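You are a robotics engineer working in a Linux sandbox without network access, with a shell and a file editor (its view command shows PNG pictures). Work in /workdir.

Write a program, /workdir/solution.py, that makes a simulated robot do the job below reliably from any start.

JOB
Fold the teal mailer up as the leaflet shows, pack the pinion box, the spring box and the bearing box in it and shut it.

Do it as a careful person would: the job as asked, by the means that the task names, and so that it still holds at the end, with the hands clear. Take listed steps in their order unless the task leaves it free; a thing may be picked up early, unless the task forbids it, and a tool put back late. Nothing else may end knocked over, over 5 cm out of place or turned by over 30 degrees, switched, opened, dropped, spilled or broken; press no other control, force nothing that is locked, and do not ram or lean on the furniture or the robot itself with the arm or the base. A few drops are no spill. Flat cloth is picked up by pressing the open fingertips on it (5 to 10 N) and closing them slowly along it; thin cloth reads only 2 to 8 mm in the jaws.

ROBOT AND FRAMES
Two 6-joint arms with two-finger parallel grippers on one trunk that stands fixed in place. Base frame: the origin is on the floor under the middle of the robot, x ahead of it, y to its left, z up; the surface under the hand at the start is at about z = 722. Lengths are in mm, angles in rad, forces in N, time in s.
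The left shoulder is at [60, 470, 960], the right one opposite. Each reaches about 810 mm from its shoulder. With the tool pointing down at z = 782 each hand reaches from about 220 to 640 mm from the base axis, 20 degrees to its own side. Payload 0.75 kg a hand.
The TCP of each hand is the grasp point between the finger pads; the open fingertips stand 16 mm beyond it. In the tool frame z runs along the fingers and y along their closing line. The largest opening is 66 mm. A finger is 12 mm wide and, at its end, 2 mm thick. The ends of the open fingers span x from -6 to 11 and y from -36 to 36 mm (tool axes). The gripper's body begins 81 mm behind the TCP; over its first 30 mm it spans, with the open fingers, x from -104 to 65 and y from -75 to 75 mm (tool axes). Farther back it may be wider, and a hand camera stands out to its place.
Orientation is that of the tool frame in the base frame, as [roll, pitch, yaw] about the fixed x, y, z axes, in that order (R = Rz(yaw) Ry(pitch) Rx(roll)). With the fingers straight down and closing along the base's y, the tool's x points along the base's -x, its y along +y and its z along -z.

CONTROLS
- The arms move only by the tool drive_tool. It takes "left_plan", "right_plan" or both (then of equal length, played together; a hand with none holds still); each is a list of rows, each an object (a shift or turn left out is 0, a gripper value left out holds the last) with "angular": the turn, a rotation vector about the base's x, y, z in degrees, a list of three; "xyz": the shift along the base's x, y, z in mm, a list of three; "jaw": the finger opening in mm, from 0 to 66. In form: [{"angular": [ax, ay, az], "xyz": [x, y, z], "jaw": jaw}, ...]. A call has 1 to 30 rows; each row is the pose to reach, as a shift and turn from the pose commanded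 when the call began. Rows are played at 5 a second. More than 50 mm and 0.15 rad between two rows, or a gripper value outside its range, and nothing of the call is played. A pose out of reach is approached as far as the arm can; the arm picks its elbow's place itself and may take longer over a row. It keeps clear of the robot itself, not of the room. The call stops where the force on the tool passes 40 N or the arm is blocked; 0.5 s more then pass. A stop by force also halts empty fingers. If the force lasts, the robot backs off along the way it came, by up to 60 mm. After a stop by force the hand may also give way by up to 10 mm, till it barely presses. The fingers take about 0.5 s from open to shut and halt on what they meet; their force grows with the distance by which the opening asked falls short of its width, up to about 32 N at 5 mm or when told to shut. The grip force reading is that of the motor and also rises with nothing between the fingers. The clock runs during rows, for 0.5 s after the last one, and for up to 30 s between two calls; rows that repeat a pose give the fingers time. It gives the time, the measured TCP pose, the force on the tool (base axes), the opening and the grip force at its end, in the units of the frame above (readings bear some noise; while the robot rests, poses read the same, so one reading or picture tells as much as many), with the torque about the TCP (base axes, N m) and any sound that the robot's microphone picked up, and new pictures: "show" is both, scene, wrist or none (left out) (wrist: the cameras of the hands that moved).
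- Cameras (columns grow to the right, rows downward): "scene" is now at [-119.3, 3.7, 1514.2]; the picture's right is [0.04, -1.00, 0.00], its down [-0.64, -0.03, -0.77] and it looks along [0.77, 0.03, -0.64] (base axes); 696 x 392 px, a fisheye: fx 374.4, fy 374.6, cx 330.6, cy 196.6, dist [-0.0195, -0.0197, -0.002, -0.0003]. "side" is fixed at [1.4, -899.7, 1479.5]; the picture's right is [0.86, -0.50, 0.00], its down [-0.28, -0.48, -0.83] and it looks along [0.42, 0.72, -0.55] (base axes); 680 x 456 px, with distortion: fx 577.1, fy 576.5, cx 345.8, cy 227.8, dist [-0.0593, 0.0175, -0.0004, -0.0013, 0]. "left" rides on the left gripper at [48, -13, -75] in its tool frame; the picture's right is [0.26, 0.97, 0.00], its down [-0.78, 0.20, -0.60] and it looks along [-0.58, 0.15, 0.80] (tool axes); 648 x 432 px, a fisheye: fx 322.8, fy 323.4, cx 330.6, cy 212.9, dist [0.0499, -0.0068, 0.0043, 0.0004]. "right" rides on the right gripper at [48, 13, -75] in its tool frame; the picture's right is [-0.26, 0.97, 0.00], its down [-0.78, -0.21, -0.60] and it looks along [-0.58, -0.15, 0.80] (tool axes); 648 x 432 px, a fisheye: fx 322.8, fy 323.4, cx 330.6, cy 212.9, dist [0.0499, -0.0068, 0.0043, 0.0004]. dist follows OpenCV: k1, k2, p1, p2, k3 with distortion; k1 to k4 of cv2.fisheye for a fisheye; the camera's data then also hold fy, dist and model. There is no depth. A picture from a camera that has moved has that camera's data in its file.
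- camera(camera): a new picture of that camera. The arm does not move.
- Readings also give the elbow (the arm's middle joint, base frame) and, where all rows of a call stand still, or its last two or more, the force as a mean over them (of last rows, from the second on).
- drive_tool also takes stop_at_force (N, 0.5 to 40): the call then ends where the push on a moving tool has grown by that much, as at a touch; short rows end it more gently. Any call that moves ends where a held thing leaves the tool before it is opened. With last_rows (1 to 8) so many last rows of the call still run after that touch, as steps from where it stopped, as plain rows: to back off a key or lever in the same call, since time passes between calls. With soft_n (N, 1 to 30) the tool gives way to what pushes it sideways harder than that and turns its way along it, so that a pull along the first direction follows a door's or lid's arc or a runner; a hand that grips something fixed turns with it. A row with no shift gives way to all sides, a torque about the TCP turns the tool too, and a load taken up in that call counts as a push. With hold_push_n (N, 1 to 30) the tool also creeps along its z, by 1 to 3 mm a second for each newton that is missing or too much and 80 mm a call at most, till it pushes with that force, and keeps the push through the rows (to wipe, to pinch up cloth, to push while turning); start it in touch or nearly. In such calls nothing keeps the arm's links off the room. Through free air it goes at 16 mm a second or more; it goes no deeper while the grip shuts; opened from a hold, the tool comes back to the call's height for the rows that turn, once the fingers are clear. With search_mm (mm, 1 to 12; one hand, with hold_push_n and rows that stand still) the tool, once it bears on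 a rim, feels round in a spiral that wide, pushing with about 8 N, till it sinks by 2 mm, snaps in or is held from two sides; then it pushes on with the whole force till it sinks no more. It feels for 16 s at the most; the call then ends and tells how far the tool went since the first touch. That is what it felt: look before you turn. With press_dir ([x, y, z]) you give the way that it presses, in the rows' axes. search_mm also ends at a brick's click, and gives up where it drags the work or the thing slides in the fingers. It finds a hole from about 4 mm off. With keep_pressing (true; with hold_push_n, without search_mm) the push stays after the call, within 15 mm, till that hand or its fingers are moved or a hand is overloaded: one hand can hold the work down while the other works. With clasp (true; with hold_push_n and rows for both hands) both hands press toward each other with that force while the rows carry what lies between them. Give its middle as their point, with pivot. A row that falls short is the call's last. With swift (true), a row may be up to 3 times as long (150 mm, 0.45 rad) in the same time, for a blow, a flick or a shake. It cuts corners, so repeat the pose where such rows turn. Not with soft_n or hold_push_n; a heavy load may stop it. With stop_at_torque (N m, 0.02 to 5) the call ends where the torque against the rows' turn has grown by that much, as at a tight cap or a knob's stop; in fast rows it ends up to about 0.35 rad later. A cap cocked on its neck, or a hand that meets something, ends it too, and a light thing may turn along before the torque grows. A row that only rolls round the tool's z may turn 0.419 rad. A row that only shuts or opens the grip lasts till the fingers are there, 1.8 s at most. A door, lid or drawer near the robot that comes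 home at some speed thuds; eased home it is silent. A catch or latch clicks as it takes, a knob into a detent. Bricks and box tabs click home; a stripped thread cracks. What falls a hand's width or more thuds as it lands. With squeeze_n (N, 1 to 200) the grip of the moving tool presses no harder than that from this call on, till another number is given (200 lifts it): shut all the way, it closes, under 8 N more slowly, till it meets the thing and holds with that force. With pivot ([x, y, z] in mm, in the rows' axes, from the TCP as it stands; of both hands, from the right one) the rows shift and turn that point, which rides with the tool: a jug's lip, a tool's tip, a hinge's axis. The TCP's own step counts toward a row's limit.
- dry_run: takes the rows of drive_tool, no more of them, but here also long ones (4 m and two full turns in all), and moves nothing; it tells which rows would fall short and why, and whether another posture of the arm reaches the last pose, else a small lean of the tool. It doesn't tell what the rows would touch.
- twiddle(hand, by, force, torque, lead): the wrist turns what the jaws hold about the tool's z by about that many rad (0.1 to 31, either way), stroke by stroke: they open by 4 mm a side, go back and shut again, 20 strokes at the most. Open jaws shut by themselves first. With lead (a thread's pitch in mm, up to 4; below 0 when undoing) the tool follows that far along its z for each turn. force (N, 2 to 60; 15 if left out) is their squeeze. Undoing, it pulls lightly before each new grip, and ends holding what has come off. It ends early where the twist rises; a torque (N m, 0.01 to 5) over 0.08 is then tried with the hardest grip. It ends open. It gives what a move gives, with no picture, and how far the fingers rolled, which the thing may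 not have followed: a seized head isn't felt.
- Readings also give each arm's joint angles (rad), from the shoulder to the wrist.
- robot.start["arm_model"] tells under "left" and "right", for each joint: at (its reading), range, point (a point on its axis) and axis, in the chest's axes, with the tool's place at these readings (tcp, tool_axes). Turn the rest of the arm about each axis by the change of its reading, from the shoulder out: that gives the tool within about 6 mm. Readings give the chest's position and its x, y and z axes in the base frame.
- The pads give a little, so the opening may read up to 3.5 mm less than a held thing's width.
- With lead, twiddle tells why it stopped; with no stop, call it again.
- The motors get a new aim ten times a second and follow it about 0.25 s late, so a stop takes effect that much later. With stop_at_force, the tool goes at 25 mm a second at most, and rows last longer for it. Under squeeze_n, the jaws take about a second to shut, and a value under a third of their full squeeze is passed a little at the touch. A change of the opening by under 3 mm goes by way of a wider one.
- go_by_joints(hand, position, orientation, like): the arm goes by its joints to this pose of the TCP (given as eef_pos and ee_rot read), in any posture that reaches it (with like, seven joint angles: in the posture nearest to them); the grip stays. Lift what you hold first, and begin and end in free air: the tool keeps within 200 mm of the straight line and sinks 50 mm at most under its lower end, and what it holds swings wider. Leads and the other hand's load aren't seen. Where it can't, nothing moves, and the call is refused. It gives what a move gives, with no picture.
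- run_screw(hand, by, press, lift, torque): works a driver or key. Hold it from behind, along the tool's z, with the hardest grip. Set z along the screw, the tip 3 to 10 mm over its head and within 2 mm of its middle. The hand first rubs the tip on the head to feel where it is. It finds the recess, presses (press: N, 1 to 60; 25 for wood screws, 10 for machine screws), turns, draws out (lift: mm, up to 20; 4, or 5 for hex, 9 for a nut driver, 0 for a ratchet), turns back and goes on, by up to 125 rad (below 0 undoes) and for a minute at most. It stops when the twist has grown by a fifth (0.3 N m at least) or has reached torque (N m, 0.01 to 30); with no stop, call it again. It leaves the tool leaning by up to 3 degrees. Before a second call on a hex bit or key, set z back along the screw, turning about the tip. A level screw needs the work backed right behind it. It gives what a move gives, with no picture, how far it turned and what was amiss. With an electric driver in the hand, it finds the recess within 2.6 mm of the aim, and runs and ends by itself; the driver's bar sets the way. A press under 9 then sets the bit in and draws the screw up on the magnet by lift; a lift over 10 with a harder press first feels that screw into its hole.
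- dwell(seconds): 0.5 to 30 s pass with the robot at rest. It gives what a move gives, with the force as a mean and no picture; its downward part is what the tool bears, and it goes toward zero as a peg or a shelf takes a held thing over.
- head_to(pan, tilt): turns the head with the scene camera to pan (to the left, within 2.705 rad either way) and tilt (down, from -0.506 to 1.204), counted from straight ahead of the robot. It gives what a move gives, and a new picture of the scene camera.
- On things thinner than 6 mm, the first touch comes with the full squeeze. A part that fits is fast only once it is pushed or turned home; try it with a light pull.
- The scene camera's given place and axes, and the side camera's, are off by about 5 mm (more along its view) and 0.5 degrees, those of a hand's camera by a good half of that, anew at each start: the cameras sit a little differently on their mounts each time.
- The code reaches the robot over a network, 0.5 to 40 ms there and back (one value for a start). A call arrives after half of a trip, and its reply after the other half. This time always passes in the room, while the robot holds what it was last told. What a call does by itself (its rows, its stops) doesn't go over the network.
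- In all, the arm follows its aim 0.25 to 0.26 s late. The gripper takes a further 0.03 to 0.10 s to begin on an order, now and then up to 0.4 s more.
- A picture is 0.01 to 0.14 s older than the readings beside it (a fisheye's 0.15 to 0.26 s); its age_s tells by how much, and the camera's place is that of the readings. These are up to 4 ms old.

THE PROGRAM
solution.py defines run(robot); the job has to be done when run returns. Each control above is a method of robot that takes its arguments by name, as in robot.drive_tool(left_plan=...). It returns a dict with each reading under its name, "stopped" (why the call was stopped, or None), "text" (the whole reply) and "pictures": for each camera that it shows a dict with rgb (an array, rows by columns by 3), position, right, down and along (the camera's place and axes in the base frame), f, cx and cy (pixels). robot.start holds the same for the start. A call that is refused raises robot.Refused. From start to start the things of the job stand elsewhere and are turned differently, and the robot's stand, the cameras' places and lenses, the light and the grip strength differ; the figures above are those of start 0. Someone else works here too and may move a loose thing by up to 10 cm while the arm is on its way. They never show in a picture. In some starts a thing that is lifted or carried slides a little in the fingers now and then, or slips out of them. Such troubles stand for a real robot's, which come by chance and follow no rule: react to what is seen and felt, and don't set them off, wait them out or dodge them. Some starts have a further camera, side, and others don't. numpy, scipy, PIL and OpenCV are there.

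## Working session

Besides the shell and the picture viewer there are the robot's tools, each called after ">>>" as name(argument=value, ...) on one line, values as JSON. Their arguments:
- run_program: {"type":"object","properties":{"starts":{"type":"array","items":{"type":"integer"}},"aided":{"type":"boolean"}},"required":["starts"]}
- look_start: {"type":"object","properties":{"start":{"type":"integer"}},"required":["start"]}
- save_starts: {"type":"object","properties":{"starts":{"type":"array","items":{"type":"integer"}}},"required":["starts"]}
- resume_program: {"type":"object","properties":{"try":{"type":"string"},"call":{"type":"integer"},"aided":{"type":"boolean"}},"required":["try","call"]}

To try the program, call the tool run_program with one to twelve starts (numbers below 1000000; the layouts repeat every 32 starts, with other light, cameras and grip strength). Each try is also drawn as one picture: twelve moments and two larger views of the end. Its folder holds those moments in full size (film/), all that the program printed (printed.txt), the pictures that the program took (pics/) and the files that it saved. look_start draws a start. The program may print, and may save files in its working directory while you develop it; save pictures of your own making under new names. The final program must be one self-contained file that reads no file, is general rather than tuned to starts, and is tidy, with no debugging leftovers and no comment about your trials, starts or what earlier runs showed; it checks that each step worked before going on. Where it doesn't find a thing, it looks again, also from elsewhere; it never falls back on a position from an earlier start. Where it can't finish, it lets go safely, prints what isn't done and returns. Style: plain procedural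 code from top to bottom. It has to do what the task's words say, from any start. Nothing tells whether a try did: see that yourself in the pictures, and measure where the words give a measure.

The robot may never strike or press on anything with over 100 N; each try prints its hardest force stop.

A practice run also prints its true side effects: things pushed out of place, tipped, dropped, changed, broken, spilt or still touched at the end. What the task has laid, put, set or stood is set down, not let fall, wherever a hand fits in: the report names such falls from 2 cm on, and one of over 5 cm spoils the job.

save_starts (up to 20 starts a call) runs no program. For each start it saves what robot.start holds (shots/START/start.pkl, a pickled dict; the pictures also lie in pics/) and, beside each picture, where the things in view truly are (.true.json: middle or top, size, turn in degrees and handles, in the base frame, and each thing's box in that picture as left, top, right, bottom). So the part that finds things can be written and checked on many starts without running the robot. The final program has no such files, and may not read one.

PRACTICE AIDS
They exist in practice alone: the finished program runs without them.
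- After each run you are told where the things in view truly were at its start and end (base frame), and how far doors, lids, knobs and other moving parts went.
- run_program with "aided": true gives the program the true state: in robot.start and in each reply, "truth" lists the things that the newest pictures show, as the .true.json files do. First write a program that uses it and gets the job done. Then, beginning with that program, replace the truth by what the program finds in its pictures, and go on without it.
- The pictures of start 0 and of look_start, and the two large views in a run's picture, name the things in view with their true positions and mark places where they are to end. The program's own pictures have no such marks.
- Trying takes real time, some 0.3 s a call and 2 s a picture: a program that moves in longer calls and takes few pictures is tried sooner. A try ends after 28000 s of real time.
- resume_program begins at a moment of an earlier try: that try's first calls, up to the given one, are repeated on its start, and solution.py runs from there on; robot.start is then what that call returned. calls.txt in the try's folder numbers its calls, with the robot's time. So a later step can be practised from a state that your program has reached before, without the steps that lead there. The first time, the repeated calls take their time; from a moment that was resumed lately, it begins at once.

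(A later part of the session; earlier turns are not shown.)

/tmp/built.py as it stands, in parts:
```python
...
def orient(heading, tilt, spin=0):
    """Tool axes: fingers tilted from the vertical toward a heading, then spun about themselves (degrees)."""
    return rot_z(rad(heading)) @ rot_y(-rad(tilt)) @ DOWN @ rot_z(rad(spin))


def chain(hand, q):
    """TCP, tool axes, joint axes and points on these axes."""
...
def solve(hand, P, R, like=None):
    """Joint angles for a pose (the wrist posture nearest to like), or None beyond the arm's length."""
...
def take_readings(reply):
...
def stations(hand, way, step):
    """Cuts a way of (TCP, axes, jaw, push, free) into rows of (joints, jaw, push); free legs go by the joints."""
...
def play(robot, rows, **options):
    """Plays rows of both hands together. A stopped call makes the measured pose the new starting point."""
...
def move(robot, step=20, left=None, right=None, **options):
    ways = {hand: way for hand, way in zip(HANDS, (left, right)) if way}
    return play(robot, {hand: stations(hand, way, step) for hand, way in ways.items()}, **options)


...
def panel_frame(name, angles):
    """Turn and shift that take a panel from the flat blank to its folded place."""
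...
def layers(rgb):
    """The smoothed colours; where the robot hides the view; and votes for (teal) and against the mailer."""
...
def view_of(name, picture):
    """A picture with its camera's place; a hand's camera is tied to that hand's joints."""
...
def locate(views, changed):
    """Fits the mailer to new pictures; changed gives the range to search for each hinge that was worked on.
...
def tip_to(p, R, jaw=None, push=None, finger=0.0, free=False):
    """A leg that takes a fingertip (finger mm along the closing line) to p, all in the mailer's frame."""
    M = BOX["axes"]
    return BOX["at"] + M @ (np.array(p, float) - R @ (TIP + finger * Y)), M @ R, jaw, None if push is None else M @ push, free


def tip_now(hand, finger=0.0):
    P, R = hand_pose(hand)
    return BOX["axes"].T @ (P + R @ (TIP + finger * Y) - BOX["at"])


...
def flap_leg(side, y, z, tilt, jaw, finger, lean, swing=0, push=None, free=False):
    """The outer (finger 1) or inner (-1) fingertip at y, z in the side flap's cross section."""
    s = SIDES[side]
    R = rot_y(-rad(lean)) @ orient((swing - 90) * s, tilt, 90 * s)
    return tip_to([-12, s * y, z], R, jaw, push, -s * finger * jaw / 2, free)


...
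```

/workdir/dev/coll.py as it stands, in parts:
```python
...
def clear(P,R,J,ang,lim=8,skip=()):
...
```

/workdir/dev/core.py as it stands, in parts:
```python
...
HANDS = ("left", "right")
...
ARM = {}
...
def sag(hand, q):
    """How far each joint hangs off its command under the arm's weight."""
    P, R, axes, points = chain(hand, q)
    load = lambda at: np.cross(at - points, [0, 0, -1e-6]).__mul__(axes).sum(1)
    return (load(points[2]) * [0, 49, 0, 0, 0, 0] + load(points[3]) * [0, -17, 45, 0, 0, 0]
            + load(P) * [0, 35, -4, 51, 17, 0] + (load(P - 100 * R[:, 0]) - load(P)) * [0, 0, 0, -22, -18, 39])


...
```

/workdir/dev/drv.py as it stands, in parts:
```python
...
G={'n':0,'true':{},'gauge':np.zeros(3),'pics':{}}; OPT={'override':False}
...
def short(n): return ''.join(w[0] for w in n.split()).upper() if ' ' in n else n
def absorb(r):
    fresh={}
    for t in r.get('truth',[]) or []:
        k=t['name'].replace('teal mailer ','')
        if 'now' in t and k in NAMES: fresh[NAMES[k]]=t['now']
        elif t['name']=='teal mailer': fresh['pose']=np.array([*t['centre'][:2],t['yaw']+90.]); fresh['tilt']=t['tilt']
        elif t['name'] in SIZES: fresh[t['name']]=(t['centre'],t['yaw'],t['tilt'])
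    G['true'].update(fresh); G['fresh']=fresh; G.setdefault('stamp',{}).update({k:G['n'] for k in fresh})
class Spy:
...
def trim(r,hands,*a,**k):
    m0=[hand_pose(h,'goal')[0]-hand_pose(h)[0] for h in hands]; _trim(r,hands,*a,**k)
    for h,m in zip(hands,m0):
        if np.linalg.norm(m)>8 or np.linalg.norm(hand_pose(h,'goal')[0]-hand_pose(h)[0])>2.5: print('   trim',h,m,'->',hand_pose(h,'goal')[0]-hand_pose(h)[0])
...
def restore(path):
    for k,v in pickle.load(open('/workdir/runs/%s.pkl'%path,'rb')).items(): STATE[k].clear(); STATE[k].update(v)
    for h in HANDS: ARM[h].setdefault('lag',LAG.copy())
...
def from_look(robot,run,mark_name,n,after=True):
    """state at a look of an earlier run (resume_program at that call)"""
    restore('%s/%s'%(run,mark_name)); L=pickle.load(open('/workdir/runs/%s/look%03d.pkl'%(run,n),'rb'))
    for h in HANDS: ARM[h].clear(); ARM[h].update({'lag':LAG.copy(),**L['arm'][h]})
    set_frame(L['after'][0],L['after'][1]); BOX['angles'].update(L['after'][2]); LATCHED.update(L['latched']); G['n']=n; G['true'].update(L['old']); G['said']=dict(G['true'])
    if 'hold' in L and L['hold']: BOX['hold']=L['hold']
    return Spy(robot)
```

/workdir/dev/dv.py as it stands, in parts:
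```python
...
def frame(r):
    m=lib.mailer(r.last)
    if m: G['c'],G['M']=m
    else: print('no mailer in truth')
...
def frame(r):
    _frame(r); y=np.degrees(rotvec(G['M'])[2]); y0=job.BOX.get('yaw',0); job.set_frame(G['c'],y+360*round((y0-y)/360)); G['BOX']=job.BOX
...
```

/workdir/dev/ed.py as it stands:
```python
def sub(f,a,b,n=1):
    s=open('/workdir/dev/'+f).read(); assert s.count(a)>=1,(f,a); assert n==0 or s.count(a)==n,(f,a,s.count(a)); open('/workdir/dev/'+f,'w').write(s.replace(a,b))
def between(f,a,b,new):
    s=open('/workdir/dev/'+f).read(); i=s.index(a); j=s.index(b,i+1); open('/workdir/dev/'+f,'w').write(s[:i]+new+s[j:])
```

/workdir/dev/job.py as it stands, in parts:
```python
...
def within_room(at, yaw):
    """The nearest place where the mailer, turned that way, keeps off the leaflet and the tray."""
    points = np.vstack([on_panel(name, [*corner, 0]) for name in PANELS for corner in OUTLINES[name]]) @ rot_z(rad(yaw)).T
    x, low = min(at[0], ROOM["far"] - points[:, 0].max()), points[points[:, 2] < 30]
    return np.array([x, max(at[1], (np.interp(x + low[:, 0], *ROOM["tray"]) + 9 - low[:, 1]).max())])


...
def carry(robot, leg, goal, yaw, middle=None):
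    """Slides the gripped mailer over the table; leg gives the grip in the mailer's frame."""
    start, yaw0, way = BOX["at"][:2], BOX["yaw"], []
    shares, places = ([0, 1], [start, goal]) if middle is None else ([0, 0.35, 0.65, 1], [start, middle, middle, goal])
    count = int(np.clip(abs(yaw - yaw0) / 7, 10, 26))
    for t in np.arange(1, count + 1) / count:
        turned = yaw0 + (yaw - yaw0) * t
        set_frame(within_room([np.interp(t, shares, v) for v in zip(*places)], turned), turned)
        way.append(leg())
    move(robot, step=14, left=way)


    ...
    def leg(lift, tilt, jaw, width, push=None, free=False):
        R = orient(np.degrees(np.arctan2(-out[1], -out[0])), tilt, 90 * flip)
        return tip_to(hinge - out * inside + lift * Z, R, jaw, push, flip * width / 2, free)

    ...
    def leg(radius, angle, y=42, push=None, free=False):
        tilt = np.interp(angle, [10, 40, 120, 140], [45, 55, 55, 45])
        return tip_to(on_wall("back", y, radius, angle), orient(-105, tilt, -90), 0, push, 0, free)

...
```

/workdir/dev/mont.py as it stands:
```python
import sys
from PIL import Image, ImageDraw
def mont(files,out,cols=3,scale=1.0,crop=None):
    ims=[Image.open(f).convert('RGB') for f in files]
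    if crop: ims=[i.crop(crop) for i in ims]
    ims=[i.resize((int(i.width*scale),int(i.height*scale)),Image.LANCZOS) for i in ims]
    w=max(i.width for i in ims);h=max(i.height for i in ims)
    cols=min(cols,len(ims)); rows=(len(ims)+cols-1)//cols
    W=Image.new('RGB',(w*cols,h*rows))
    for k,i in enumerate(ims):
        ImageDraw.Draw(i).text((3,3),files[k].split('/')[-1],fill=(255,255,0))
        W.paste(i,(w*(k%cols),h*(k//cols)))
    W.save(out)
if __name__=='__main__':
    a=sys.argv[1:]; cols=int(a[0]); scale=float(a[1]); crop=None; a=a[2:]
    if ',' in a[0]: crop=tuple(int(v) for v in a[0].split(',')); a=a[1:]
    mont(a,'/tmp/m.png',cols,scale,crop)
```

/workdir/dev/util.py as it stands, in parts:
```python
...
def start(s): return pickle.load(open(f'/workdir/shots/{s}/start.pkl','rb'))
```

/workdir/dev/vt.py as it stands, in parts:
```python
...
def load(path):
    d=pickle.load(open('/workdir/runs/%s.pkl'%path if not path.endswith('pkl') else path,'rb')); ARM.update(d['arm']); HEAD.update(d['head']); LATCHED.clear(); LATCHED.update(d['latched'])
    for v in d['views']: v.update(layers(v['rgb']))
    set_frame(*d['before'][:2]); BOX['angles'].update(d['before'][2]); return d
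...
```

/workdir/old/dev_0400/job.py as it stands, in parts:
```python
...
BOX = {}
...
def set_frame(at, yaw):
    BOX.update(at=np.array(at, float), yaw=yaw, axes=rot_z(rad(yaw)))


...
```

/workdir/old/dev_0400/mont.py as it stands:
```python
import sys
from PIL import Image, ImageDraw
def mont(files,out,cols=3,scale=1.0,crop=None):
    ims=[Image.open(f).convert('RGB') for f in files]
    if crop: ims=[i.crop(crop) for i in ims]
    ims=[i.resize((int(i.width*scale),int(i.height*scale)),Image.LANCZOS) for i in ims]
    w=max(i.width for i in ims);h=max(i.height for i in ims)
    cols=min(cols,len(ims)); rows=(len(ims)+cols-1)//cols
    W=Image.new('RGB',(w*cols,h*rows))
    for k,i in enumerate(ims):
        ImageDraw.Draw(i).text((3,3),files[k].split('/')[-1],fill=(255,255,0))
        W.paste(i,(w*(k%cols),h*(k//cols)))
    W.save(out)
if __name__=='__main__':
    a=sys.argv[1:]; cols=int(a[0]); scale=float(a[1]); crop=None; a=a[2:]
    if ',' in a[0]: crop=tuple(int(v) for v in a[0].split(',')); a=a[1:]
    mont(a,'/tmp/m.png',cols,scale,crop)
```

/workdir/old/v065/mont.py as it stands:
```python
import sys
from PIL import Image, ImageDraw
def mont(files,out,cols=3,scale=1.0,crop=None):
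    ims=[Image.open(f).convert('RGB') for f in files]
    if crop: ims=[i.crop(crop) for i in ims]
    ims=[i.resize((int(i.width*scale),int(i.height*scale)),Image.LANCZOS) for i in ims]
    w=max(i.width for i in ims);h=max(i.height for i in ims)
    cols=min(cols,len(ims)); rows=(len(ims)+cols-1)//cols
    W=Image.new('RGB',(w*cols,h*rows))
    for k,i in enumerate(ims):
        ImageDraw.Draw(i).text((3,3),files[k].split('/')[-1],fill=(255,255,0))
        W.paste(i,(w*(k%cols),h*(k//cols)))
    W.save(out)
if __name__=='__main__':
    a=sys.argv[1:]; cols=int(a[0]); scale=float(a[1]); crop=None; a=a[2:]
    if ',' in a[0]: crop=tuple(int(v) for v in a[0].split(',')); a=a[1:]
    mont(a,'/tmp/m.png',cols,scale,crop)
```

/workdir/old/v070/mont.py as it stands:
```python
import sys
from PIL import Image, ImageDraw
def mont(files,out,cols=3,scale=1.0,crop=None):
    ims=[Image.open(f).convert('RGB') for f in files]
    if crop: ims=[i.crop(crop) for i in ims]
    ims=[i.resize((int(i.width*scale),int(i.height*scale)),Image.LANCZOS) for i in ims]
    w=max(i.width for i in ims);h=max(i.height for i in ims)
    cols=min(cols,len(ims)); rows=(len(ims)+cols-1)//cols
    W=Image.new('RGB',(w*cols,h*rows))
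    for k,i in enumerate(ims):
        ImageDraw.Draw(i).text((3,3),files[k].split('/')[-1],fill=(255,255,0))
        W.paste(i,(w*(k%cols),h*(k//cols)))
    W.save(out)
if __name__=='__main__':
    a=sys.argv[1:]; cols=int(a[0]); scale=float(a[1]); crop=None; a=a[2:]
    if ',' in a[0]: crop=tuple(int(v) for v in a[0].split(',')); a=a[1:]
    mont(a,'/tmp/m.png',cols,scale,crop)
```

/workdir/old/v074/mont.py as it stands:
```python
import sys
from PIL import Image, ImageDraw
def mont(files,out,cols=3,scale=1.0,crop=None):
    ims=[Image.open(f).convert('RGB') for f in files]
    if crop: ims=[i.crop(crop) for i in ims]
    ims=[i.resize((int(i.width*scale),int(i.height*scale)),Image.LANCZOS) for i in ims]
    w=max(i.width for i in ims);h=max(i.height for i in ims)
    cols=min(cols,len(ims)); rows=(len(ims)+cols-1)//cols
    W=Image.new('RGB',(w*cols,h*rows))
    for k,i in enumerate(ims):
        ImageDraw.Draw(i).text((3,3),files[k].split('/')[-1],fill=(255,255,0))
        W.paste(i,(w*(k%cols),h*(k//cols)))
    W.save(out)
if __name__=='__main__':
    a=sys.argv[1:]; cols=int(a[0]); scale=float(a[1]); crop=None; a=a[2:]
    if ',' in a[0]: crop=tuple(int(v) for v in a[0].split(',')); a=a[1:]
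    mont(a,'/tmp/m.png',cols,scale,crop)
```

```bash
cd /workdir; P=runs/074_start16/pics; python3 dev/mont.py 2 1.0 $P/004_scene.png $P/055_scene.png $P/061_scene.png $P/079_scene.png $P/088_scene.png $P/105_scene.png; sed -n '1,8p' runs/074_start16/log.txt | cut -c1-160; python3 -c "
import pickle,sys; sys.path.insert(0,'dev'); S=pickle.load(open('runs/074_start16/m0.pkl','rb')); print(S['ROOM']); print({k:v for k,v in S['G']['true'].items() if 'box' in k})
for m in range(1,6):
  S=pickle.load(open('runs/074_start16/m%d.pkl'%m,'rb')); print({k:v[:2] for k,v in S['G']['true'].items() if 'box' in k})"
```

```text
== 0 finding the blank and the boxes
  calibrated 13 [2699  268] [288.1 115.8 722. ] -1.2 gauge [-3.9  3.8  0.8]
    left [ 0.   0.2 -0.4 -2.1  3.  -5.9] [ 3.7  1.  -4.5 -0.   0.1  0. ]
    right [-0.2 -0.4  0.4  1.9 -0.5 -0.3] [ 4.2 -0.2 -8.6 -0.2 -0.2 -0. ]
MARK m0 call 50 t=82
== 1 laying the blank out
  54 look sl (288,115,-1) s0.96 err [ 0.3 -0.7  0.3]  | 
   58 clamped [78 99  3] F [-1  3 22] j58  box(-0,1,-0)
{'tray': (array([239.33333333, 334.33333333, 594.33333333, 689.33333333]), array([-192.04753199,  -82.21088949,  -41.6053416 , -121.7686991 ])), 'far': 596}
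{'pinion box': ([548.0, -104.0, 734.0], 98.0, 0), 'spring box': ([469.0, -115.0, 734.0], 98.0, 0), 'bearing box': ([391.0, -126.0, 734.0], 98.0, 0)}
{'pinion box': ([627.0, -120.0, 734.0], 84.0), 'spring box': ([548.0, -111.0, 734.0], 84.0), 'bearing box': ([470.0, -103.0, 734.0], 84.0)}
{'pinion box': ([627.0, -120.0, 734.0], 84.0), 'spring box': ([548.0, -111.0, 734.0], 84.0), 'bearing box': ([470.0, -102.0, 734.0], 84.0)}
{'pinion box': ([627.0, -120.0, 734.0], 84.0), 'spring box': ([548.0, -111.0, 734.0], 84.0), 'bearing box': ([470.0, -102.0, 734.0], 84.0)}
{'pinion box': ([627.0, -120.0, 734.0], 84.0), 'spring box': ([548.0, -111.0, 734.0], 84.0), 'bearing box': ([471.0, -103.0, 734.0], 84.0)}
{'pinion box': ([627.0, -120.0, 734.0], 84.0), 'spring box': ([548.0, -111.0, 734.0], 84.0), 'bearing box': ([471.0, -103.0, 734.0], 84.0)}
```

View /tmp/m.png

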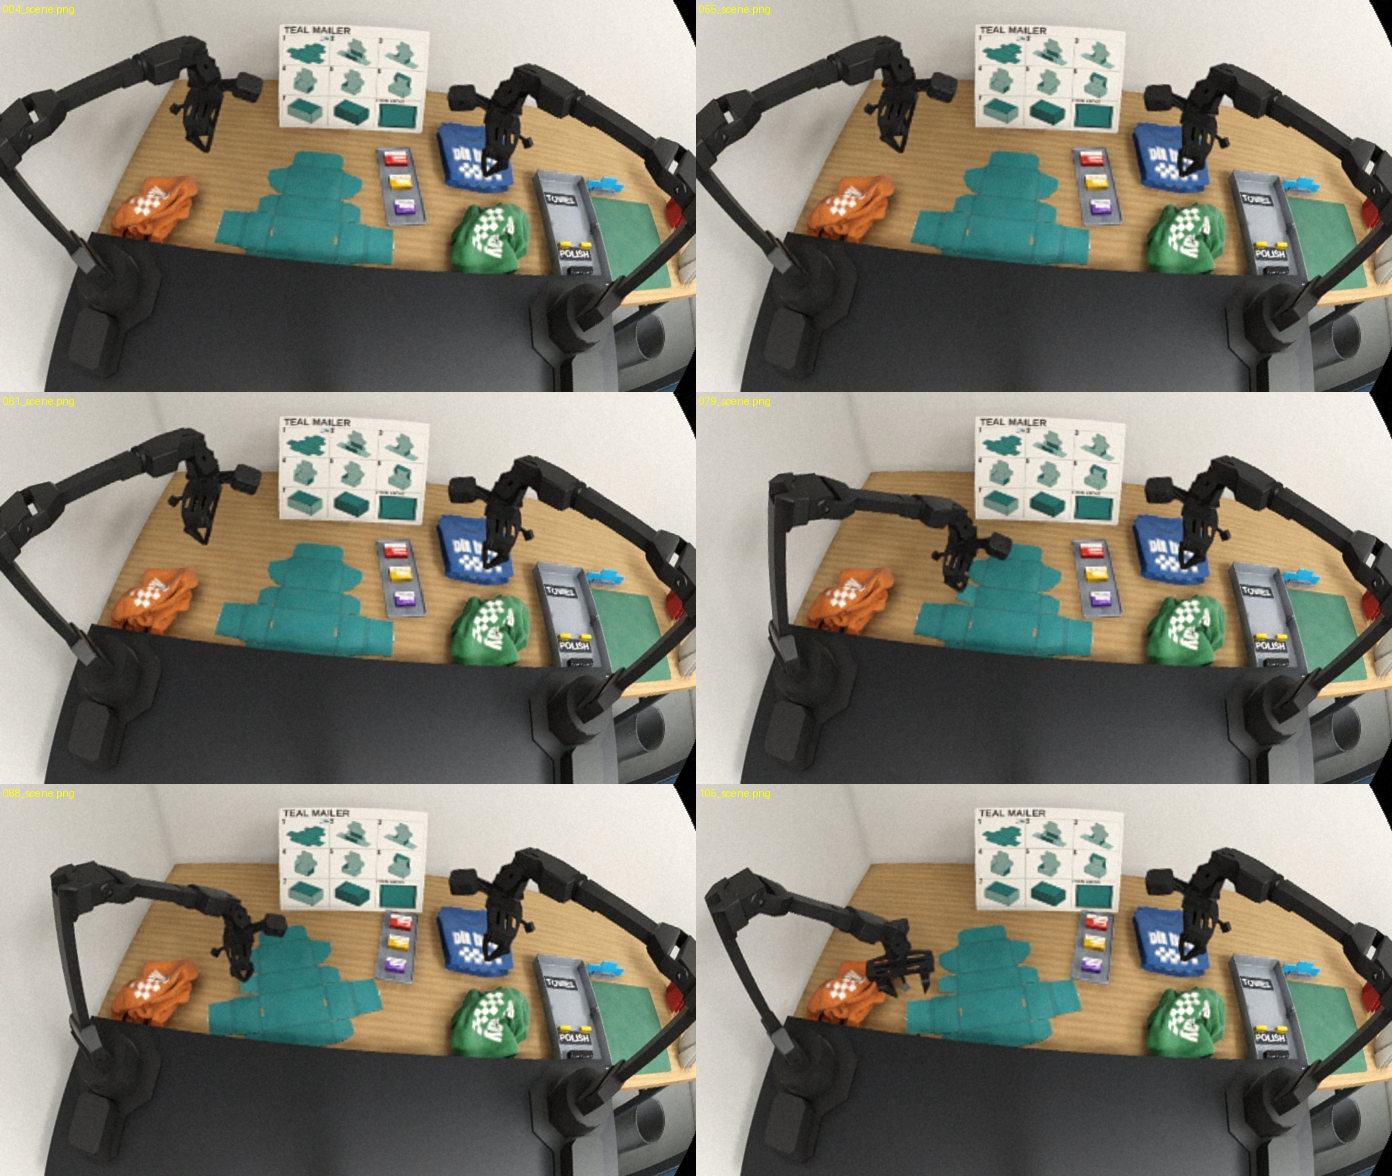

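```bash
cd /workdir; python3 - <<'E'
import sys; sys.path.insert(0,'dev')
from ed import *
between('job.py','    start, yaw0, way = BOX["at"][:2], BOX["yaw"], []','    move(robot, step=14, left=way)','''    start, way = BOX["at"][:2], []
    shares, stops = ([0, 1], [start, goal]) if middle is None else ([0, 0.35, 0.65, 1], [start, middle, middle, goal])
    times = np.linspace(0, 1, int(np.clip(abs(yaw - BOX["yaw"]) / 7, 10, 26)) + 1)
    yaws = BOX["yaw"] + (yaw - BOX["yaw"]) * times
    places = np.array([within_room([np.interp(t, shares, v) for v in zip(*stops)], turned) for t, turned in zip(times, yaws)])
    for index, turned in enumerate(yaws):
        set_frame((places[index, 0], places[index:index + 4, 1].max()), turned)
        way.append(leg())
''')
sub('job.py','"""Slides the gripped mailer over the table; leg gives the grip in the mailer\'s frame."""','"""Slides the gripped mailer over the table, stepping aside from the tray ahead of time.\n    leg gives the grip in the mailer\'s frame."""')
E
cat dev/ed.py; sed -n '/^def carry/,/^def press_down/p' dev/job.py; for s in 20 1 5 12 15 17 19 22 18 16; do echo "-- $s"; sed -n '/^== 6/,/^== 7/p' runs/074_start$s/log.txt | grep -E "squared|front=.*/|pinched|dragged|heard" | head -7 | cut -c1-110; done
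```

```text
def sub(f,a,b,n=1):
    s=open('/workdir/dev/'+f).read(); assert s.count(a)>=1,(f,a); assert n==0 or s.count(a)==n,(f,a,s.count(a)); open('/workdir/dev/'+f,'w').write(s.replace(a,b))
def between(f,a,b,new):
    s=open('/workdir/dev/'+f).read(); i=s.index(a); j=s.index(b,i+1); open('/workdir/dev/'+f,'w').write(s[:i]+new+s[j:])
def carry(robot, leg, goal, yaw, middle=None):
    """Slides the gripped mailer over the table, stepping aside from the tray ahead of time.
    leg gives the grip in the mailer's frame."""
    start, way = BOX["at"][:2], []
    shares, stops = ([0, 1], [start, goal]) if middle is None else ([0, 0.35, 0.65, 1], [start, middle, middle, goal])
    times = np.linspace(0, 1, int(np.clip(abs(yaw - BOX["yaw"]) / 7, 10, 26)) + 1)
    yaws = BOX["yaw"] + (yaw - BOX["yaw"]) * times
    places = np.array([within_room([np.interp(t, shares, v) for v in zip(*stops)], turned) for t, turned in zip(times, yaws)])
    for index, turned in enumerate(yaws):
        set_frame((places[index, 0], places[index:index + 4, 1].max()), turned)
        way.append(leg())
    move(robot, step=14, left=way)


def press_down(robot, hand, p, R, hover, force):
-- 20
   253 front squared [-54  21  43] F [-9  7  5] j0 front=93 LO=46 box(-2,-2,0)
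   255 back squared [ 63  20 202] F [10 -7  2] j0 front=89 back=93 box(-2,-2,0)
  260 look sl (399,198,-0) s0.86 err [ 2.   2.5 -0.3] front=85/89 back=91/93 | 
   267 pinched [-12  79  20] F [ 5 -5  0] j8 LT=69 LI=111 box(-2,-4,0)
   268 dragged [-10  79  14] F [-11   7  26] j9 LT=77 LI=103 box(-2,-4,0)
   270 pinched [-12  79  17] F [ 6 -6 -2] j8  box(-2,-4,0)
   271 dragged [-11  79   9] F [-7  3 13] j9  box(-2,-4,0)
-- 1
   250 front squared [-53  20  44] F [-9  7  4] j0 front=93 LO=45 LT=31 box(-2,-1,-0)
   252 back squared [ 63  20 197] F [10 -8  0] j0 back=93 box(-2,-1,-0)
  257 look sl (395,148,1) s0.81 err [1.9 1.5 0.4] front=87/91 back=91/92 | 
   264 pinched [-11  79  21] F [ 4 -5 -3] j8 LT=69 LI=111 box(-2,-1,-0)
   NOTE 265 heard: click
   265 dragged [-9 79 13] F [-7  6 14] j9 LT=81 LI=99 box(-2,-1,-0)
-- 5
   240 front squared [-54  19  45] F [-7  7  5] j0 front=93 LO=46 LT=32 box(-1,-1,-0)
   242 back squared [ 63  21 200] F [ 9 -8  1] j0 back=93 box(-1,-1,-0)
  247 look sl (393,137,1) s0.88 err [0.1 0.9 0.2] front=87/92 back=90/93 LBE=83/88 | 
   255 pinched [-10  79  19] F [ 4 -4 -6] j8 LT=69 LI=111 box(-0,-1,-0)
   NOTE 256 heard: click
   256 dragged [-9 79 11] F [-6  6 13] j9 LT=81 LI=100 box(-0,-1,-0)
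-- 12
   283 front squared [-53  19  45] F [-7  9  2] j0 front=92 LO=46 LT=29 box(1,2,-1)
   285 back squared [ 62  20 198] F [ 12 -12   1] j0 front=88 back=93 lid=-2 box(1,2,-1)
  290 look sl (403,87,2) s0.83 err [-0.3 -2.2  0.8] front=86/88 back=90/92 LFE=85/91 LBE=83/89 | lid=-7
   297 pinched [-9 83 22] F [ 4 -5 -1] j8 LT=70 LI=110 box(0,1,-1)
   NOTE 298 heard: click
   298 dragged [-7 83 18] F [-11  12  24] j9 LT=80 LI=100 box(0,1,-1)
-- 15
   244 front squared [-53  20  46] F [-8  9  3] j0 front=93 LO=46 LT=33 box(1,-0,0)
   246 back squared [ 63  20 200] F [ 12 -10   2] j0 back=93 box(1,-0,0)
  251 look sl (390,84,1) s0.85 err [-0.3  0.4 -0.2] front=87/92 back=91/93 LBE=83/88 | 
   258 pinched [-10  81  23] F [ 3 -4  0] j8 LT=70 LI=110 box(0,-0,0)
   NOTE 259 heard: click
   259 dragged [-9 80 20] F [-11  11  26] j9 LT=80 LI=100 box(0,-0,0)
-- 17
   240 front squared [-54  21  43] F [-8  8  4] j0 front=93 LO=46 LT=29 box(0,0,-0)
   242 back squared [ 62  20 202] F [ 12 -10   2] j0 back=93 box(0,0,-0)
  247 look sl (402,97,0) s0.85 err [-0.   0.1  0.4] front=85/90 back=91/93 LFE=84/89 | 
   254 pinched [-12  80  20] F [ 3 -5 -2] j8 LT=69 LI=111 box(0,-1,-0)
   NOTE 255 heard: click
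   255 dragged [-11  80  18] F [-14  12  31] j8 LT=80 LI=100 box(0,-1,-0)
-- 19
   252 front squared [-53  19  45] F [-8  9  4] j0 front=93 LO=46 LT=30 box(1,-0,1)
   254 back squared [ 60  20 201] F [11 -9  1] j0 front=89 back=93 box(1,-0,1)
  259 look sl (396,111,1) s0.87 err [-0.8 -0.1 -0.5] front=85/89 back=90/92 | 
   267 pinched [-12  81  22] F [ 6 -8 -7] j8 LT=70 LI=110 box(1,0,0)
   NOTE 268 heard: click
   268 dragged [-11  81  20] F [-13  10  28] j8 LT=80 LI=101 box(1,0,0)
-- 22
   265 front squared [-54  21  44] F [-7  8  2] j0 front=92 LO=46 LT=30 box(1,1,0)
   267 back squared [ 58  20 200] F [ 12 -11   2] j0 back=93 lid=-1 box(1,1,0)
  272 look sl (397,86,1) s0.88 err [-1.1 -1.1 -0.3] front=91/92 back=90/93 LFE=85/91 LBE=83/89 | lid=-4
   278 pinched [-10  82  21] F [ 4 -3 -3] j8 LT=70 LI=110 box(1,0,0)
   NOTE 279 heard: click
   279 dragged [-8 82 12] F [-4  5 14] j9 LT=81 LI=100 box(1,0,0)
-- 18
   269 front squared [-54  19  44] F [-9 10  5] j0 front=93 LO=46 LT=32 box(-0,-0,-0)
   271 back squared [ 60  21 197] F [ 11 -11   1] j0 front=89 back=93 box(-0,-0,-0)
  276 look sl (391,107,0) s0.84 err [0.  0.2 0.4] front=87/89 back=91/92 LFE=85/90 LBE=83/88 | 
   284 pinched [-12  82  18] F [ 6 -6 -1] j8 LT=69 LI=111 box(-0,-0,-0)
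   285 dragged [-10  81  16] F [-10  11  24] j9  box(-0,-0,-0)
   287 pinched [-11  81  16] F [ 8 -9 -1] j8  box(-0,-1,-0)
   288 dragged [-10  81  10] F [-6  6 14] j9  box(-0,-0,-0)
-- 16
   283 front squared [-54  18  45] F [-9  8  5] j0 front=93 LO=45 LT=26 box(0,-1,-0)
   285 back squared [ 61  18 200] F [12 -8  0] j0 back=93 box(0,-1,-0)
  290 look sl (388,156,-2) s0.90 err [-1.   1.6 -0. ] front=86/91 back=90/93 | 
   297 pinched [-10  81  20] F [10 -6 -3] j9 LT=69 LI=111 box(1,-2,0)
   298 dragged [-8 80 12] F [-7  4 15] j9  box(1,-2,0)
   300 pinched [-13  81  17] F [ 7 -7 -5] j8 LT=65 LI=115 box(1,-2,0)
   301 dragged [-11  81  12] F [-8  6 16] j9  box(1,-2,0)
```

```bash
cd /workdir; cat > dev/offl.py <<'E'
"""views from saved pictures of a run without state, using the calibration of another run of the same start"""
import sys,pickle,json; sys.path.insert(0,'/workdir/dev')
import drv
from main import *
from PIL import Image
np.set_printoptions(suppress=True,precision=1,linewidth=200)
def load_view(path,ref):
    name=path.split('_')[-1]; pic=json.load(open(path+'.json')); pic['rgb']=np.array(Image.open(path+'.png').convert('RGB'))
    if name in HANDS:
        l,_,r=np.linalg.svd(np.column_stack([pic[k] for k in("right","down","along")])); R=l@r@ref['axes'].T; P=np.array(pic['position'])-R@ref['at']
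        ARM[name]['pose']=(P,R); ARM[name]['read']=solve(name,P,R)
    return view_of(name,pic)
def load_look(path):
    L=pickle.load(open(path,'rb'))
    for h in HANDS: ARM[h]=dict(L['arm'][h])
    HEAD.update(L['head']); LATCHED.clear(); LATCHED.update(L['latched'])
    for v in L['views']: v.update(layers(v['rgb']))
    set_frame(L['before'][0],L['before'][1]); BOX['angles'].update(L['before'][2])
    return L
E
cat > /tmp/t1.py <<'E'
import sys; sys.path.insert(0,'/workdir/dev')
from offl import *
L=load_look('runs/076_start25/look523.pkl'); ref=L['views'][1]; print('gauge',L['gauge'])
P='runs/075_start25/pics/'
for a,b,ch in (('540_scene','541_left',{"back": (82, 95), "left wing": (-20, 105)}),('544_scene','545_left',{}),('551_scene','552_left',{'tuck':(0,70)}),('570_scene','571_left',{"lid": (0, 93), "tuck": (30, 95)})):
    V=[load_view(P+a,ref),load_view(P+b,ref)]
    if 'lid' in ch: BOX["angles"].update(back=91, lid=91, tuck=88)
    s=locate(V,ch); print(a,'%.2f'%s,BOX['at'][:2]-L['gauge'][:2],'%.1f'%(BOX['yaw']-L['gauge'][2]),{k:round(v) for k,v in BOX['angles'].items() if k not in LATCHED})
E
python3 /tmp/t1.py
```

```text
gauge [-1.1  1.6  0.3]
540_scene 0.87 [387.5  97.3] 0.1 {'front': 89, 'back': 83, 'lid': 1, 'tuck': 2, 'left wing': 97, 'right wing': 97}
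544_scene 0.82 [387.5  96.8] -0.2 {'front': 89, 'back': 83, 'lid': 2, 'tuck': 2, 'left wing': 97, 'right wing': 97}
551_scene 0.92 [389.2  96.2] 0.8 {'front': 88, 'back': 84, 'lid': 3, 'tuck': 47, 'left wing': 97, 'right wing': 97}
570_scene 0.59 [388.7  97.2] 0.2 {'front': 87, 'back': 89, 'lid': 94, 'tuck': 85, 'left wing': 97, 'right wing': 97}
```

```bash
cd /workdir; cat > solution.py <<'E'
import sys; sys.path.insert(0,'/workdir/dev')
import drv, job
from drv import *
def full(r,t,h='left',cams=('right','left')):
    for c in cams: r.camera(camera=c)
    T=G['true']; print(G['n'],t,np.round(tip_now(h),1),'F',np.round(BOX['axes'].T@ARM[h]['force']).astype(int),'j%.0f'%ARM[h]['width'],' '.join('%s=%.1f%s'%(short(k),T[k],'' if G['stamp'][k]>=G['n']-len(cams) else '?') for k in KEYS if k in T),flush=True)
def roll(robot):
    global KEYS; KEYS=['front','back','lid','left wing','left front ear','left back ear','left outer','left top','left inner']
    r=from_look(robot,'074_start18','m5',276); side='left'
    def leg(y, z, jaw=66, finger=-1, tilt=10, push=None, free=False):
        return flap_leg(side, y, z, tilt, jaw, finger, LEAN, np.interp(y + 30 * (finger < 0), [110, 200], [0, 25]), push, free)
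    move(r, step=40, left=[leg(175, 160, 50, tilt=8, free=True), leg(165, 86, 50, tilt=8)])
    trim(r, ["left"], 2)
    move(r, step=15, left=[leg(135, 84, 50, tilt=8), leg(105, 86, tilt=8), leg(80, 88), leg(62, 85)])
    move(r, step=8, left=[leg(54, 74), leg(50, 63), leg(98, 48, 60, 1)])
    move(r, step=6, left=[leg(87, 46, 48, 1, 5), leg(86, 38, 40, 1, 2), leg(86, 29, 31, 1, 0), leg(86, 17, 31, 1, 0)])
    full(r,'down',cams=('right','left','scene'))
    move(r, step=3, squeeze_n=200, left=[leg(85.5, 18, jaw, 1, 0) for jaw in (25, 19, 13)])
    full(r,'13')
    move(r, step=3, left=[leg(80, 19, 0, 0, 0)] * 3)
    full(r,'pinched')
    move(r, step=2, left=[leg(80, 19, 0, 0, 0)] * 3 + [leg(80, 5, 0, 0, 0)], squeeze_n=10)
    full(r,'dragged')
    for t in r.last['truth']:
        if 'mailer' in t['name']: print({k:v for k,v in t.items() if k in('name','centre','size','now')})
def lid(robot):
    global KEYS; KEYS=['front','back','lid','tuck','left wing','right wing']
    restore('076_start25/m16'); r=Spy(robot); take_readings(robot.start); absorb(robot.start)
    set_frame((388.1,97.8),1.1); G['n']=529
    for h,arm in ARM.items(): arm.update(goal=arm['read'].copy(),command=chain(h,arm['read']-sag(h,arm['read']))[:2],sense=np.zeros(6),push=np.zeros(3),bias=np.zeros(6))
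    full(r,'529',cams=('right','left','scene'))
    def by_lid(lid, reach, tilt, jaw, force):
        turn, shift = panel_frame("lid", {"back": 91, "lid": lid})
        return tip_to(turn @ [112.5 + reach, 15, 0] + shift, orient(0, tilt, 90), jaw, force * turn[:, 2], jaw / 2)
    for state in ((72, 66, 15, 60, 2), (80, 70, 5, 66, 3), (90, 74, 0, 66, 4), (92, 74, 0, 66, 10)):
        move(r, step=10, left=[by_lid(*state)]); full(r,str(state))
def run(robot):
    (roll if robot.start['clock']<600 else lid)(robot)
E
```

```text
(no output)
```

>>> resume_program(try="074_start18", call=276, aided=true)

```text
start 18: the program ran to its end; ended at 465 s after 17 calls; force stops 0; side effects: mailer is still touched; mailer left side is still touched; mailer left inner is still touched; picture: runs/077_start18/film.png
truly, at the start (base frame, mm): teal mailer middle [306.0, 141.0, 723.0], turned -98.0 degrees; pinion box middle [403.0, -162.0, 734.0], turned -89.0 degrees; teal mailer inside top [310.0, 140.0, 725.0], turned -98.0 degrees; spring box middle [483.0, -162.0, 734.0], turned -89.0 degrees; bearing box middle [561.0, -161.0, 734.0], turned -89.0 degrees; teal mailer back wall middle [387.0, 129.0, 723.0], turned to -0.0 degrees (shut 90.0, open 0.0); teal mailer left back ear middle [399.0, 231.0, 723.0], turned to 0.0 degrees (shut 90.0, open 0.0); teal mailer lid middle [466.0, 118.0, 723.0], turned to -0.0 degrees (shut 90.0, open 0.0); teal mailer left lid wing middle [479.0, 212.0, 723.0], turned to 0.0 degrees (shut 90.0, open 0.0); teal mailer right back ear middle [371.0, 28.0, 723.0], turned to 0.0 degrees (shut 90.0, open 0.0); teal mailer left outer wall middle [321.0, 253.0, 723.0], turned to -0.0 degrees (shut 90.0, open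 0.0); teal mailer right lid wing middle [454.0, 25.0, 723.0], turned to 0.0 degrees (shut 90.0, open 0.0); teal mailer left wall top middle [326.0, 287.0, 723.0], turned to -0.0 degrees (shut 90.0, open 0.0); order tray middle [483.0, -162.0, 728.0], turned -89.0 degrees; teal mailer tuck flap middle [542.0, 108.0, 723.0], turned to -0.0 degrees (shut 90.0, open 0.0); teal mailer right outer wall middle [290.0, 28.0, 723.0], turned to -0.0 degrees (shut 90.0, open 0.0)
truly, at the end (base frame, mm): teal mailer middle [396.0, 108.0, 723.0], turned -90.0 degrees; pinion box middle [403.0, -162.0, 734.0], turned -89.0 degrees; teal mailer inside top [400.0, 108.0, 725.0], turned -90.0 degrees; spring box middle [483.0, -162.0, 734.0], turned -89.0 degrees; bearing box middle [561.0, -161.0, 734.0], turned -89.0 degrees; teal mailer left outer wall middle [396.0, 191.0, 754.0], turned to 90.3 degrees (shut 90.0, open 0.0); teal mailer left inner wall middle [396.0, 184.0, 756.0], turned to 100.1 degrees (shut 90.0, open 0.0); teal mailer left front ear middle [366.0, 188.0, 753.0], turned to 89.8 degrees (shut 90.0, open 0.0); teal mailer left wall top middle [396.0, 187.0, 785.0], turned to 80.3 degrees (shut 90.0, open 0.0); teal mailer left back ear middle [424.0, 188.0, 752.0], turned to 89.8 degrees (shut 90.0, open 0.0); teal mailer right outer wall middle [397.0, -6.0, 724.0], turned to 0.2 degrees (shut 90.0, open 0.0); teal mailer front wall middle [344.0, 108.0, 754.0], turned to 88.6 degrees (shut 90.0, open 0.0); teal mailer back wall middle [447.0, 108.0, 754.0], turned to 91.1 degrees (shut 90.0, open 0.0); teal mailer right front ear middle [332.0, 8.0, 752.0], turned to -31.6 degrees (shut 90.0, open 0.0); teal mailer right back ear middle [459.0, 9.0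, 753.0], turned to -31.5 degrees (shut 90.0, open 0.0); teal mailer right wall top middle [397.0, -40.0, 724.0], turned to 0.0 degrees (shut 90.0, open 0.0)
truly, parts that move: teal mailer back wall turns from 90 (shut) to 0 (open) degrees: -0 at the start, -0.2 to 157.1 on the way, 91.1 at the end; teal mailer left back ear turns from 90 (shut) to 0 (open) degrees: 0 at the start, -60.8 to 145.6 on the way, 89.8 at the end; teal mailer lid turns from 90 (shut) to 0 (open) degrees: -0 at the start, -19 to 8.5 on the way, -3.6 at the end; teal mailer left lid wing turns from 90 (shut) to 0 (open) degrees: 0 at the start, -0.2 to 0.2 on the way, -0.2 at the end; teal mailer right back ear turns from 90 (shut) to 0 (open) degrees: 0 at the start, -64.9 to 0.6 on the way, -31.5 at the end; teal mailer left outer wall turns from 90 (shut) to 0 (open) degrees: -0 at the start, -0.2 to 90.6 on the way, 90.3 at the end; teal mailer right lid wing turns from 90 (shut) to 0 (open) degrees: 0 at the start, -22.2 to 0.6 on the way, -8.5 at the end; teal mailer left wall top turns from 90 (shut) to 0 (open) degrees: -0 at the start, -0 to 97.5 on the way, 80.3 at the end
284 down [-8.4 70.1 20.3] F [-1  4  3] j32 front=88.9 back=91.1 lid=-3.6? LW=-0.2? LFE=89.6 LBE=89.4 LO=89.2 LT=97.5 LI=55.6
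287 13 [-8.3 76.7 21.8] F [ 7 -9 -4] j18 front=88.9 back=91.1 lid=-3.6? LW=-0.2? LFE=89.4 LBE=89.4 LO=89.0 LT=79.8 LI=88.7
290 pinched [-8.4 80.9 22.5] F [ 5 -7 -1] j8 front=88.6 back=91.1 lid=-3.6? LW=-0.2? LFE=89.5 LBE=89.5 LO=90.0 LT=70.1 LI=110.0
   NOTE 291 heard: click
293 dragged [-6.9 80.4 17.5] F [-10  11  23] j9 front=88.6 back=91.1 lid=-3.6? LW=-0.2? LFE=89.8 LBE=89.8 LO=90.3 LT=80.3 LI=100.1
{'name': 'teal mailer', 'centre': [396.0, 108.0, 723.0], 'size': [166.0, 103.0, 3.0]}
{'name': 'teal mailer inside', 'size': [122.0, 76.0]}
{'name': 'teal mailer left outer wall', 'centre': [396.0, 191.0, 754.0], 'now': 90.3}
{'name': 'teal mailer left inner wall', 'centre': [396.0, 184.0, 756.0], 'now': 100.1}
{'name': 'teal mailer left front ear', 'centre': [366.0, 188.0, 753.0], 'now': 89.8}
{'name': 'teal mailer left wall top', 'centre': [396.0, 187.0, 785.0], 'now': 80.3}
{'name': 'teal mailer left back ear', 'centre': [424.0, 188.0, 752.0], 'now': 89.8}
{'name': 'teal mailer right outer wall', 'centre': [397.0, -6.0, 724.0], 'now': 0.2}
{'name': 'teal mailer front wall', 'centre': [344.0, 108.0, 754.0], 'now': 88.6}
{'name': 'teal mailer back wall', 'centre': [447.0, 108.0, 754.0], 'now': 91.1}
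{'name': 'teal mailer right front ear', 'centre': [332.0, 8.0, 752.0], 'now': -31.6}
{'name': 'teal mailer right back ear', 'centre': [459.0, 9.0, 753.0], 'now': -31.5}
{'name': 'teal mailer right wall top', 'centre': [397.0, -40.0, 724.0], 'now': 0.0}
```

```bash
cd /workdir; cp solution.py dev/exp_lid.py; cat > dev/ex.py <<'E'
import sys; sys.path.insert(0,'/workdir/dev')
import drv, job, core
from drv import *
KEYS=['front','back','left front ear','left back ear','left outer','left top','left inner']
def full(r,t,h='left',cams=()):
    for c in cams: r.camera(camera=c)
    T=G['true']; print(G['n'],t,np.round(tip_now(h),1),'F',np.round(BOX['axes'].T@ARM[h]['force']).astype(int),'j%.0f'%ARM[h]['width'],' '.join('%s=%.0f%s'%(short(k),T[k],'' if G['stamp'][k]>=G['n']-len(cams) else '?') for k in KEYS if k in T),flush=True)
def leg(y, z, jaw=66, finger=-1, tilt=10, push=None, free=False):
    return flap_leg('left', y, z, tilt, jaw, finger, LEAN, np.interp(y + 30 * (finger < 0), [110, 200], [0, 25]), push, free)
def lagged(r,way,step,n):
    rows=stations('left',way,step); jaws=[ARM['left']['jaw']]*n+[x[1] for x in rows]; rows=rows+[rows[-1]]*n
    play(r,{'left':[(q,j,p) for (q,_,p),j in zip(rows,jaws)]})
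def approach(r):
    move(r, step=40, left=[leg(175, 160, 50, tilt=8, free=True), leg(165, 86, 50, tilt=8)])
    trim(r, ["left"], 2)
    move(r, step=15, left=[leg(135, 84, 50, tilt=8), leg(105, 86, tilt=8), leg(80, 88), leg(62, 85)])
def pinch(r):
    move(r, step=3, squeeze_n=200, left=[leg(85.5, 18, jaw, 1, 0) for jaw in (25, 19, 13)])
    move(r, step=3, left=[leg(80, 19, 0, 0, 0)] * 3)
    full(r,'pinched')
    move(r, step=2, left=[leg(80, 19, 0, 0, 0)] * 3 + [leg(80, 5, 0, 0, 0)], squeeze_n=10)
    full(r,'dragged')
E
cat > solution.py <<'E'
import sys; sys.path.insert(0,'/workdir/dev')
from ex import *
def run(robot):
    r=from_look(robot,'074_start18','m5',276)
    approach(r)
    move(r, step=8, left=[leg(54, 74), leg(50, 63), leg(98, 48, 60, 1)]); full(r,'die',cams=['right'])
    lagged(r,[leg(87, 46, 48, 1, 5), leg(86, 38, 40, 1, 2), leg(86, 29, 31, 1, 0), leg(86, 17, 31, 1, 0)],6,2); full(r,'down')
    pinch(r)
E
```

```text
(no output)
```

>>> resume_program(try="074_start18", call=276, aided=true)

```text
start 18: the program ran to its end; ended at 464 s after 9 calls; force stops 0; side effects: mailer is still touched; mailer left side is still touched; mailer left inner is still touched; picture: runs/078_start18/film.png
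truly, at the start (base frame, mm): teal mailer middle [306.0, 141.0, 723.0], turned -98.0 degrees; pinion box middle [403.0, -162.0, 734.0], turned -89.0 degrees; teal mailer inside top [310.0, 140.0, 725.0], turned -98.0 degrees; spring box middle [483.0, -162.0, 734.0], turned -89.0 degrees; bearing box middle [561.0, -161.0, 734.0], turned -89.0 degrees; teal mailer back wall middle [387.0, 129.0, 723.0], turned to -0.0 degrees (shut 90.0, open 0.0); teal mailer left back ear middle [399.0, 231.0, 723.0], turned to 0.0 degrees (shut 90.0, open 0.0); teal mailer lid middle [466.0, 118.0, 723.0], turned to -0.0 degrees (shut 90.0, open 0.0); teal mailer left lid wing middle [479.0, 212.0, 723.0], turned to 0.0 degrees (shut 90.0, open 0.0); teal mailer right back ear middle [371.0, 28.0, 723.0], turned to 0.0 degrees (shut 90.0, open 0.0); teal mailer left outer wall middle [321.0, 253.0, 723.0], turned to -0.0 degrees (shut 90.0, open 0.0); teal mailer right lid wing middle [454.0, 25.0, 723.0], turned to 0.0 degrees (shut 90.0, open 0.0); teal mailer left wall top middle [326.0, 287.0, 723.0], turned to -0.0 degrees (shut 90.0, open 0.0); order tray middle [483.0, -162.0, 728.0], turned -89.0 degrees; teal mailer tuck flap middle [542.0, 108.0, 723.0], turned to -0.0 degrees (shut 90.0, open 0.0); teal mailer right outer wall middle [290.0, 28.0, 723.0], turned to -0.0 degrees (shut 90.0, open 0.0)
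truly, at the end (base frame, mm): teal mailer middle [396.0, 108.0, 723.0], turned -90.0 degrees; pinion box middle [403.0, -162.0, 734.0], turned -89.0 degrees; teal mailer inside top [400.0, 109.0, 725.0], turned -90.0 degrees; spring box middle [483.0, -162.0, 734.0], turned -89.0 degrees; bearing box middle [561.0, -161.0, 734.0], turned -89.0 degrees; teal mailer left outer wall middle [396.0, 192.0, 754.0], turned to 89.9 degrees (shut 90.0, open 0.0); teal mailer left inner wall middle [396.0, 185.0, 756.0], turned to 99.4 degrees (shut 90.0, open 0.0); teal mailer left front ear middle [366.0, 188.0, 753.0], turned to 89.5 degrees (shut 90.0, open 0.0); teal mailer left wall top middle [396.0, 188.0, 785.0], turned to 81.0 degrees (shut 90.0, open 0.0); teal mailer left back ear middle [424.0, 189.0, 752.0], turned to 89.5 degrees (shut 90.0, open 0.0); teal mailer right outer wall middle [396.0, -6.0, 724.0], turned to 0.1 degrees (shut 90.0, open 0.0); teal mailer front wall middle [344.0, 108.0, 754.0], turned to 88.7 degrees (shut 90.0, open 0.0); teal mailer back wall middle [447.0, 109.0, 754.0], turned to 91.1 degrees (shut 90.0, open 0.0); teal mailer right front ear middle [332.0, 9.0, 752.0], turned to -31.6 degrees (shut 90.0, open 0.0); teal mailer right back ear middle [459.0, 10.0, 753.0], turned to -31.5 degrees (shut 90.0, open 0.0); teal mailer right wall top middle [397.0, -39.0, 724.0], turned to 0.0 degrees (shut 90.0, open 0.0)
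truly, parts that move: teal mailer back wall turns from 90 (shut) to 0 (open) degrees: -0 at the start, -0 to 92.4 on the way, 91.1 at the end; teal mailer left back ear turns from 90 (shut) to 0 (open) degrees: 0 at the start, 0 to 90.1 on the way, 89.5 at the end; teal mailer lid turns from 90 (shut) to 0 (open) degrees: -0 at the start, -3.6 to -0 on the way, -3.6 at the end; teal mailer left lid wing turns from 90 (shut) to 0 (open) degrees: 0 at the start, -0.2 to 0 on the way, -0.2 at the end; teal mailer right back ear turns from 90 (shut) to 0 (open) degrees: 0 at the start, -31.5 to 0 on the way, -31.5 at the end; teal mailer left outer wall turns from 90 (shut) to 0 (open) degrees: -0 at the start, -0 to 90.4 on the way, 89.9 at the end; teal mailer right lid wing turns from 90 (shut) to 0 (open) degrees: 0 at the start, -8.5 to 0 on the way, -8.5 at the end; teal mailer left wall top turns from 90 (shut) to 0 (open) degrees: -0 at the start, -0 to 98.9 on the way, 81 at the end
281 die [-9.3 68.2 57. ] F [-5  8  4] j60 front=89 back=91 LFE=90 LBE=90 LO=90 LT=67 LI=31
282 down [-7.5 70.6 23.5] F [-3  5  7] j31 front=89 back=91 LFE=90 LBE=90 LO=90 LT=99 LI=52
284 pinched [-6.9 81.2 23.3] F [ 5 -5  0] j8 front=89 back=91 LFE=90 LBE=90 LO=90 LT=70 LI=110
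   NOTE 285 heard: click
285 dragged [-5.6 81.1 14.3] F [-6  7 14] j9 front=89 back=91 LFE=90 LBE=90 LO=90 LT=81 LI=99
```

```bash
cd /workdir; for x in "074_start18 280" "074_start18 281" "077_start18 280" "077_start18 281" "074_start16 294" "074_start16 295"; do set -- $x; echo "== $x"; awk "/^#### $2 /{f=1;next} /^#### /{f=0} f" runs/$1/texts.txt | grep -E "^(clock|left_eef|left_ee_rot|left_ft|left_gr|stop|heard|the|a)" | tr '\n' ';' | cut -c1-420; echo; done
cat > solution.py <<'E'
import sys; sys.path.insert(0,'/workdir/dev')
from ex import *
def run(robot):
    r=from_look(robot,'074_start18','m5',276)
    approach(r)
    move(r, step=8, left=[leg(54, 74), leg(50, 63), leg(98, 48, 60, 1)]); full(r,'die',cams=['right'])
    lagged(r,[leg(87, 46, 48, 1, 5), leg(86, 38, 40, 1, 2), leg(86, 29, 31, 1, 0), leg(86, 17, 31, 1, 0)],6,4); full(r,'down')
    pinch(r)
    if not any('click' in s for s in HEARD):
        move(r, step=8, squeeze_n=200, left=[leg(80, 24, 30, 0, 0), leg(86.5, 24, 40, 1, 0), leg(87.5, 40, 48, 1, 5), leg(87.5, 54, 44, 1, 10)]); full(r,'up again',cams=['right'])
        move(r, step=5, left=[leg(87.5, 54, 37, 1, 10)]); full(r,'narrow')
        move(r, step=6, left=[leg(86.5, 42, 35, 1, 5)]); full(r,'1')
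        move(r, step=6, left=[leg(86, 29, 32, 1, 0), leg(86, 17, 31, 1, 0)]); full(r,'down')
        pinch(r)
E
```

```text
== 074_start18 280
clock: 458.1;left_eef_pos: [377.1, 173.6, 793.8];left_ee_rot: [2.972, -0.243, -0.056];left_ft_force: [-4.7, 7.2, 4.2];left_ft_torque: [0.02, 0.11, -0.03];left_gripper_width: 60.2;left_grasp_force: 0.0;

== 074_start18 281
clock: 460.7;left_eef_pos: [379.7, 172.6, 759.0];left_ee_rot: [-3.138, -0.237, -0.058];left_ft_force: [-1.4, 3.8, 4.9];left_ft_torque: [0.18, -0.01, 0.06];left_gripper_width: 29.7;left_grasp_force: 3.6;

== 077_start18 280
clock: 456.4;left_eef_pos: [377.9, 173.0, 793.5];left_ee_rot: [2.969, -0.248, -0.058];left_ft_force: [-5.6, 7.6, 3.1];left_ft_torque: [-0.16, -0.06, -0.02];left_gripper_width: 60.1;left_grasp_force: 0.0;

== 077_start18 281
clock: 459.5;left_eef_pos: [378.9, 171.3, 757.2];left_ee_rot: [3.142, -0.241, -0.059];left_ft_force: [-1.5, 3.7, 2.8];left_ft_torque: [0.02, 0.07, -0.02];left_gripper_width: 31.6;left_grasp_force: 1.6;

== 074_start16 294
clock: 478.2;left_eef_pos: [379.4, 222.4, 795.1];left_ee_rot: [2.897, -0.22, 0.108];left_ft_force: [-4.6, 6.5, 4.4];left_ft_torque: [-0.02, 0.03, -0.08];left_gripper_width: 60.5;left_grasp_force: 0.1;

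== 074_start16 295
clock: 480.3;left_eef_pos: [376.8, 218.4, 759.4];left_ee_rot: [3.063, -0.225, 0.101];left_ft_force: [-3.4, 5.5, 6.7];left_ft_torque: [0.1, 0.1, -0.05];left_gripper_width: 31.4;left_grasp_force: 2.0;
```

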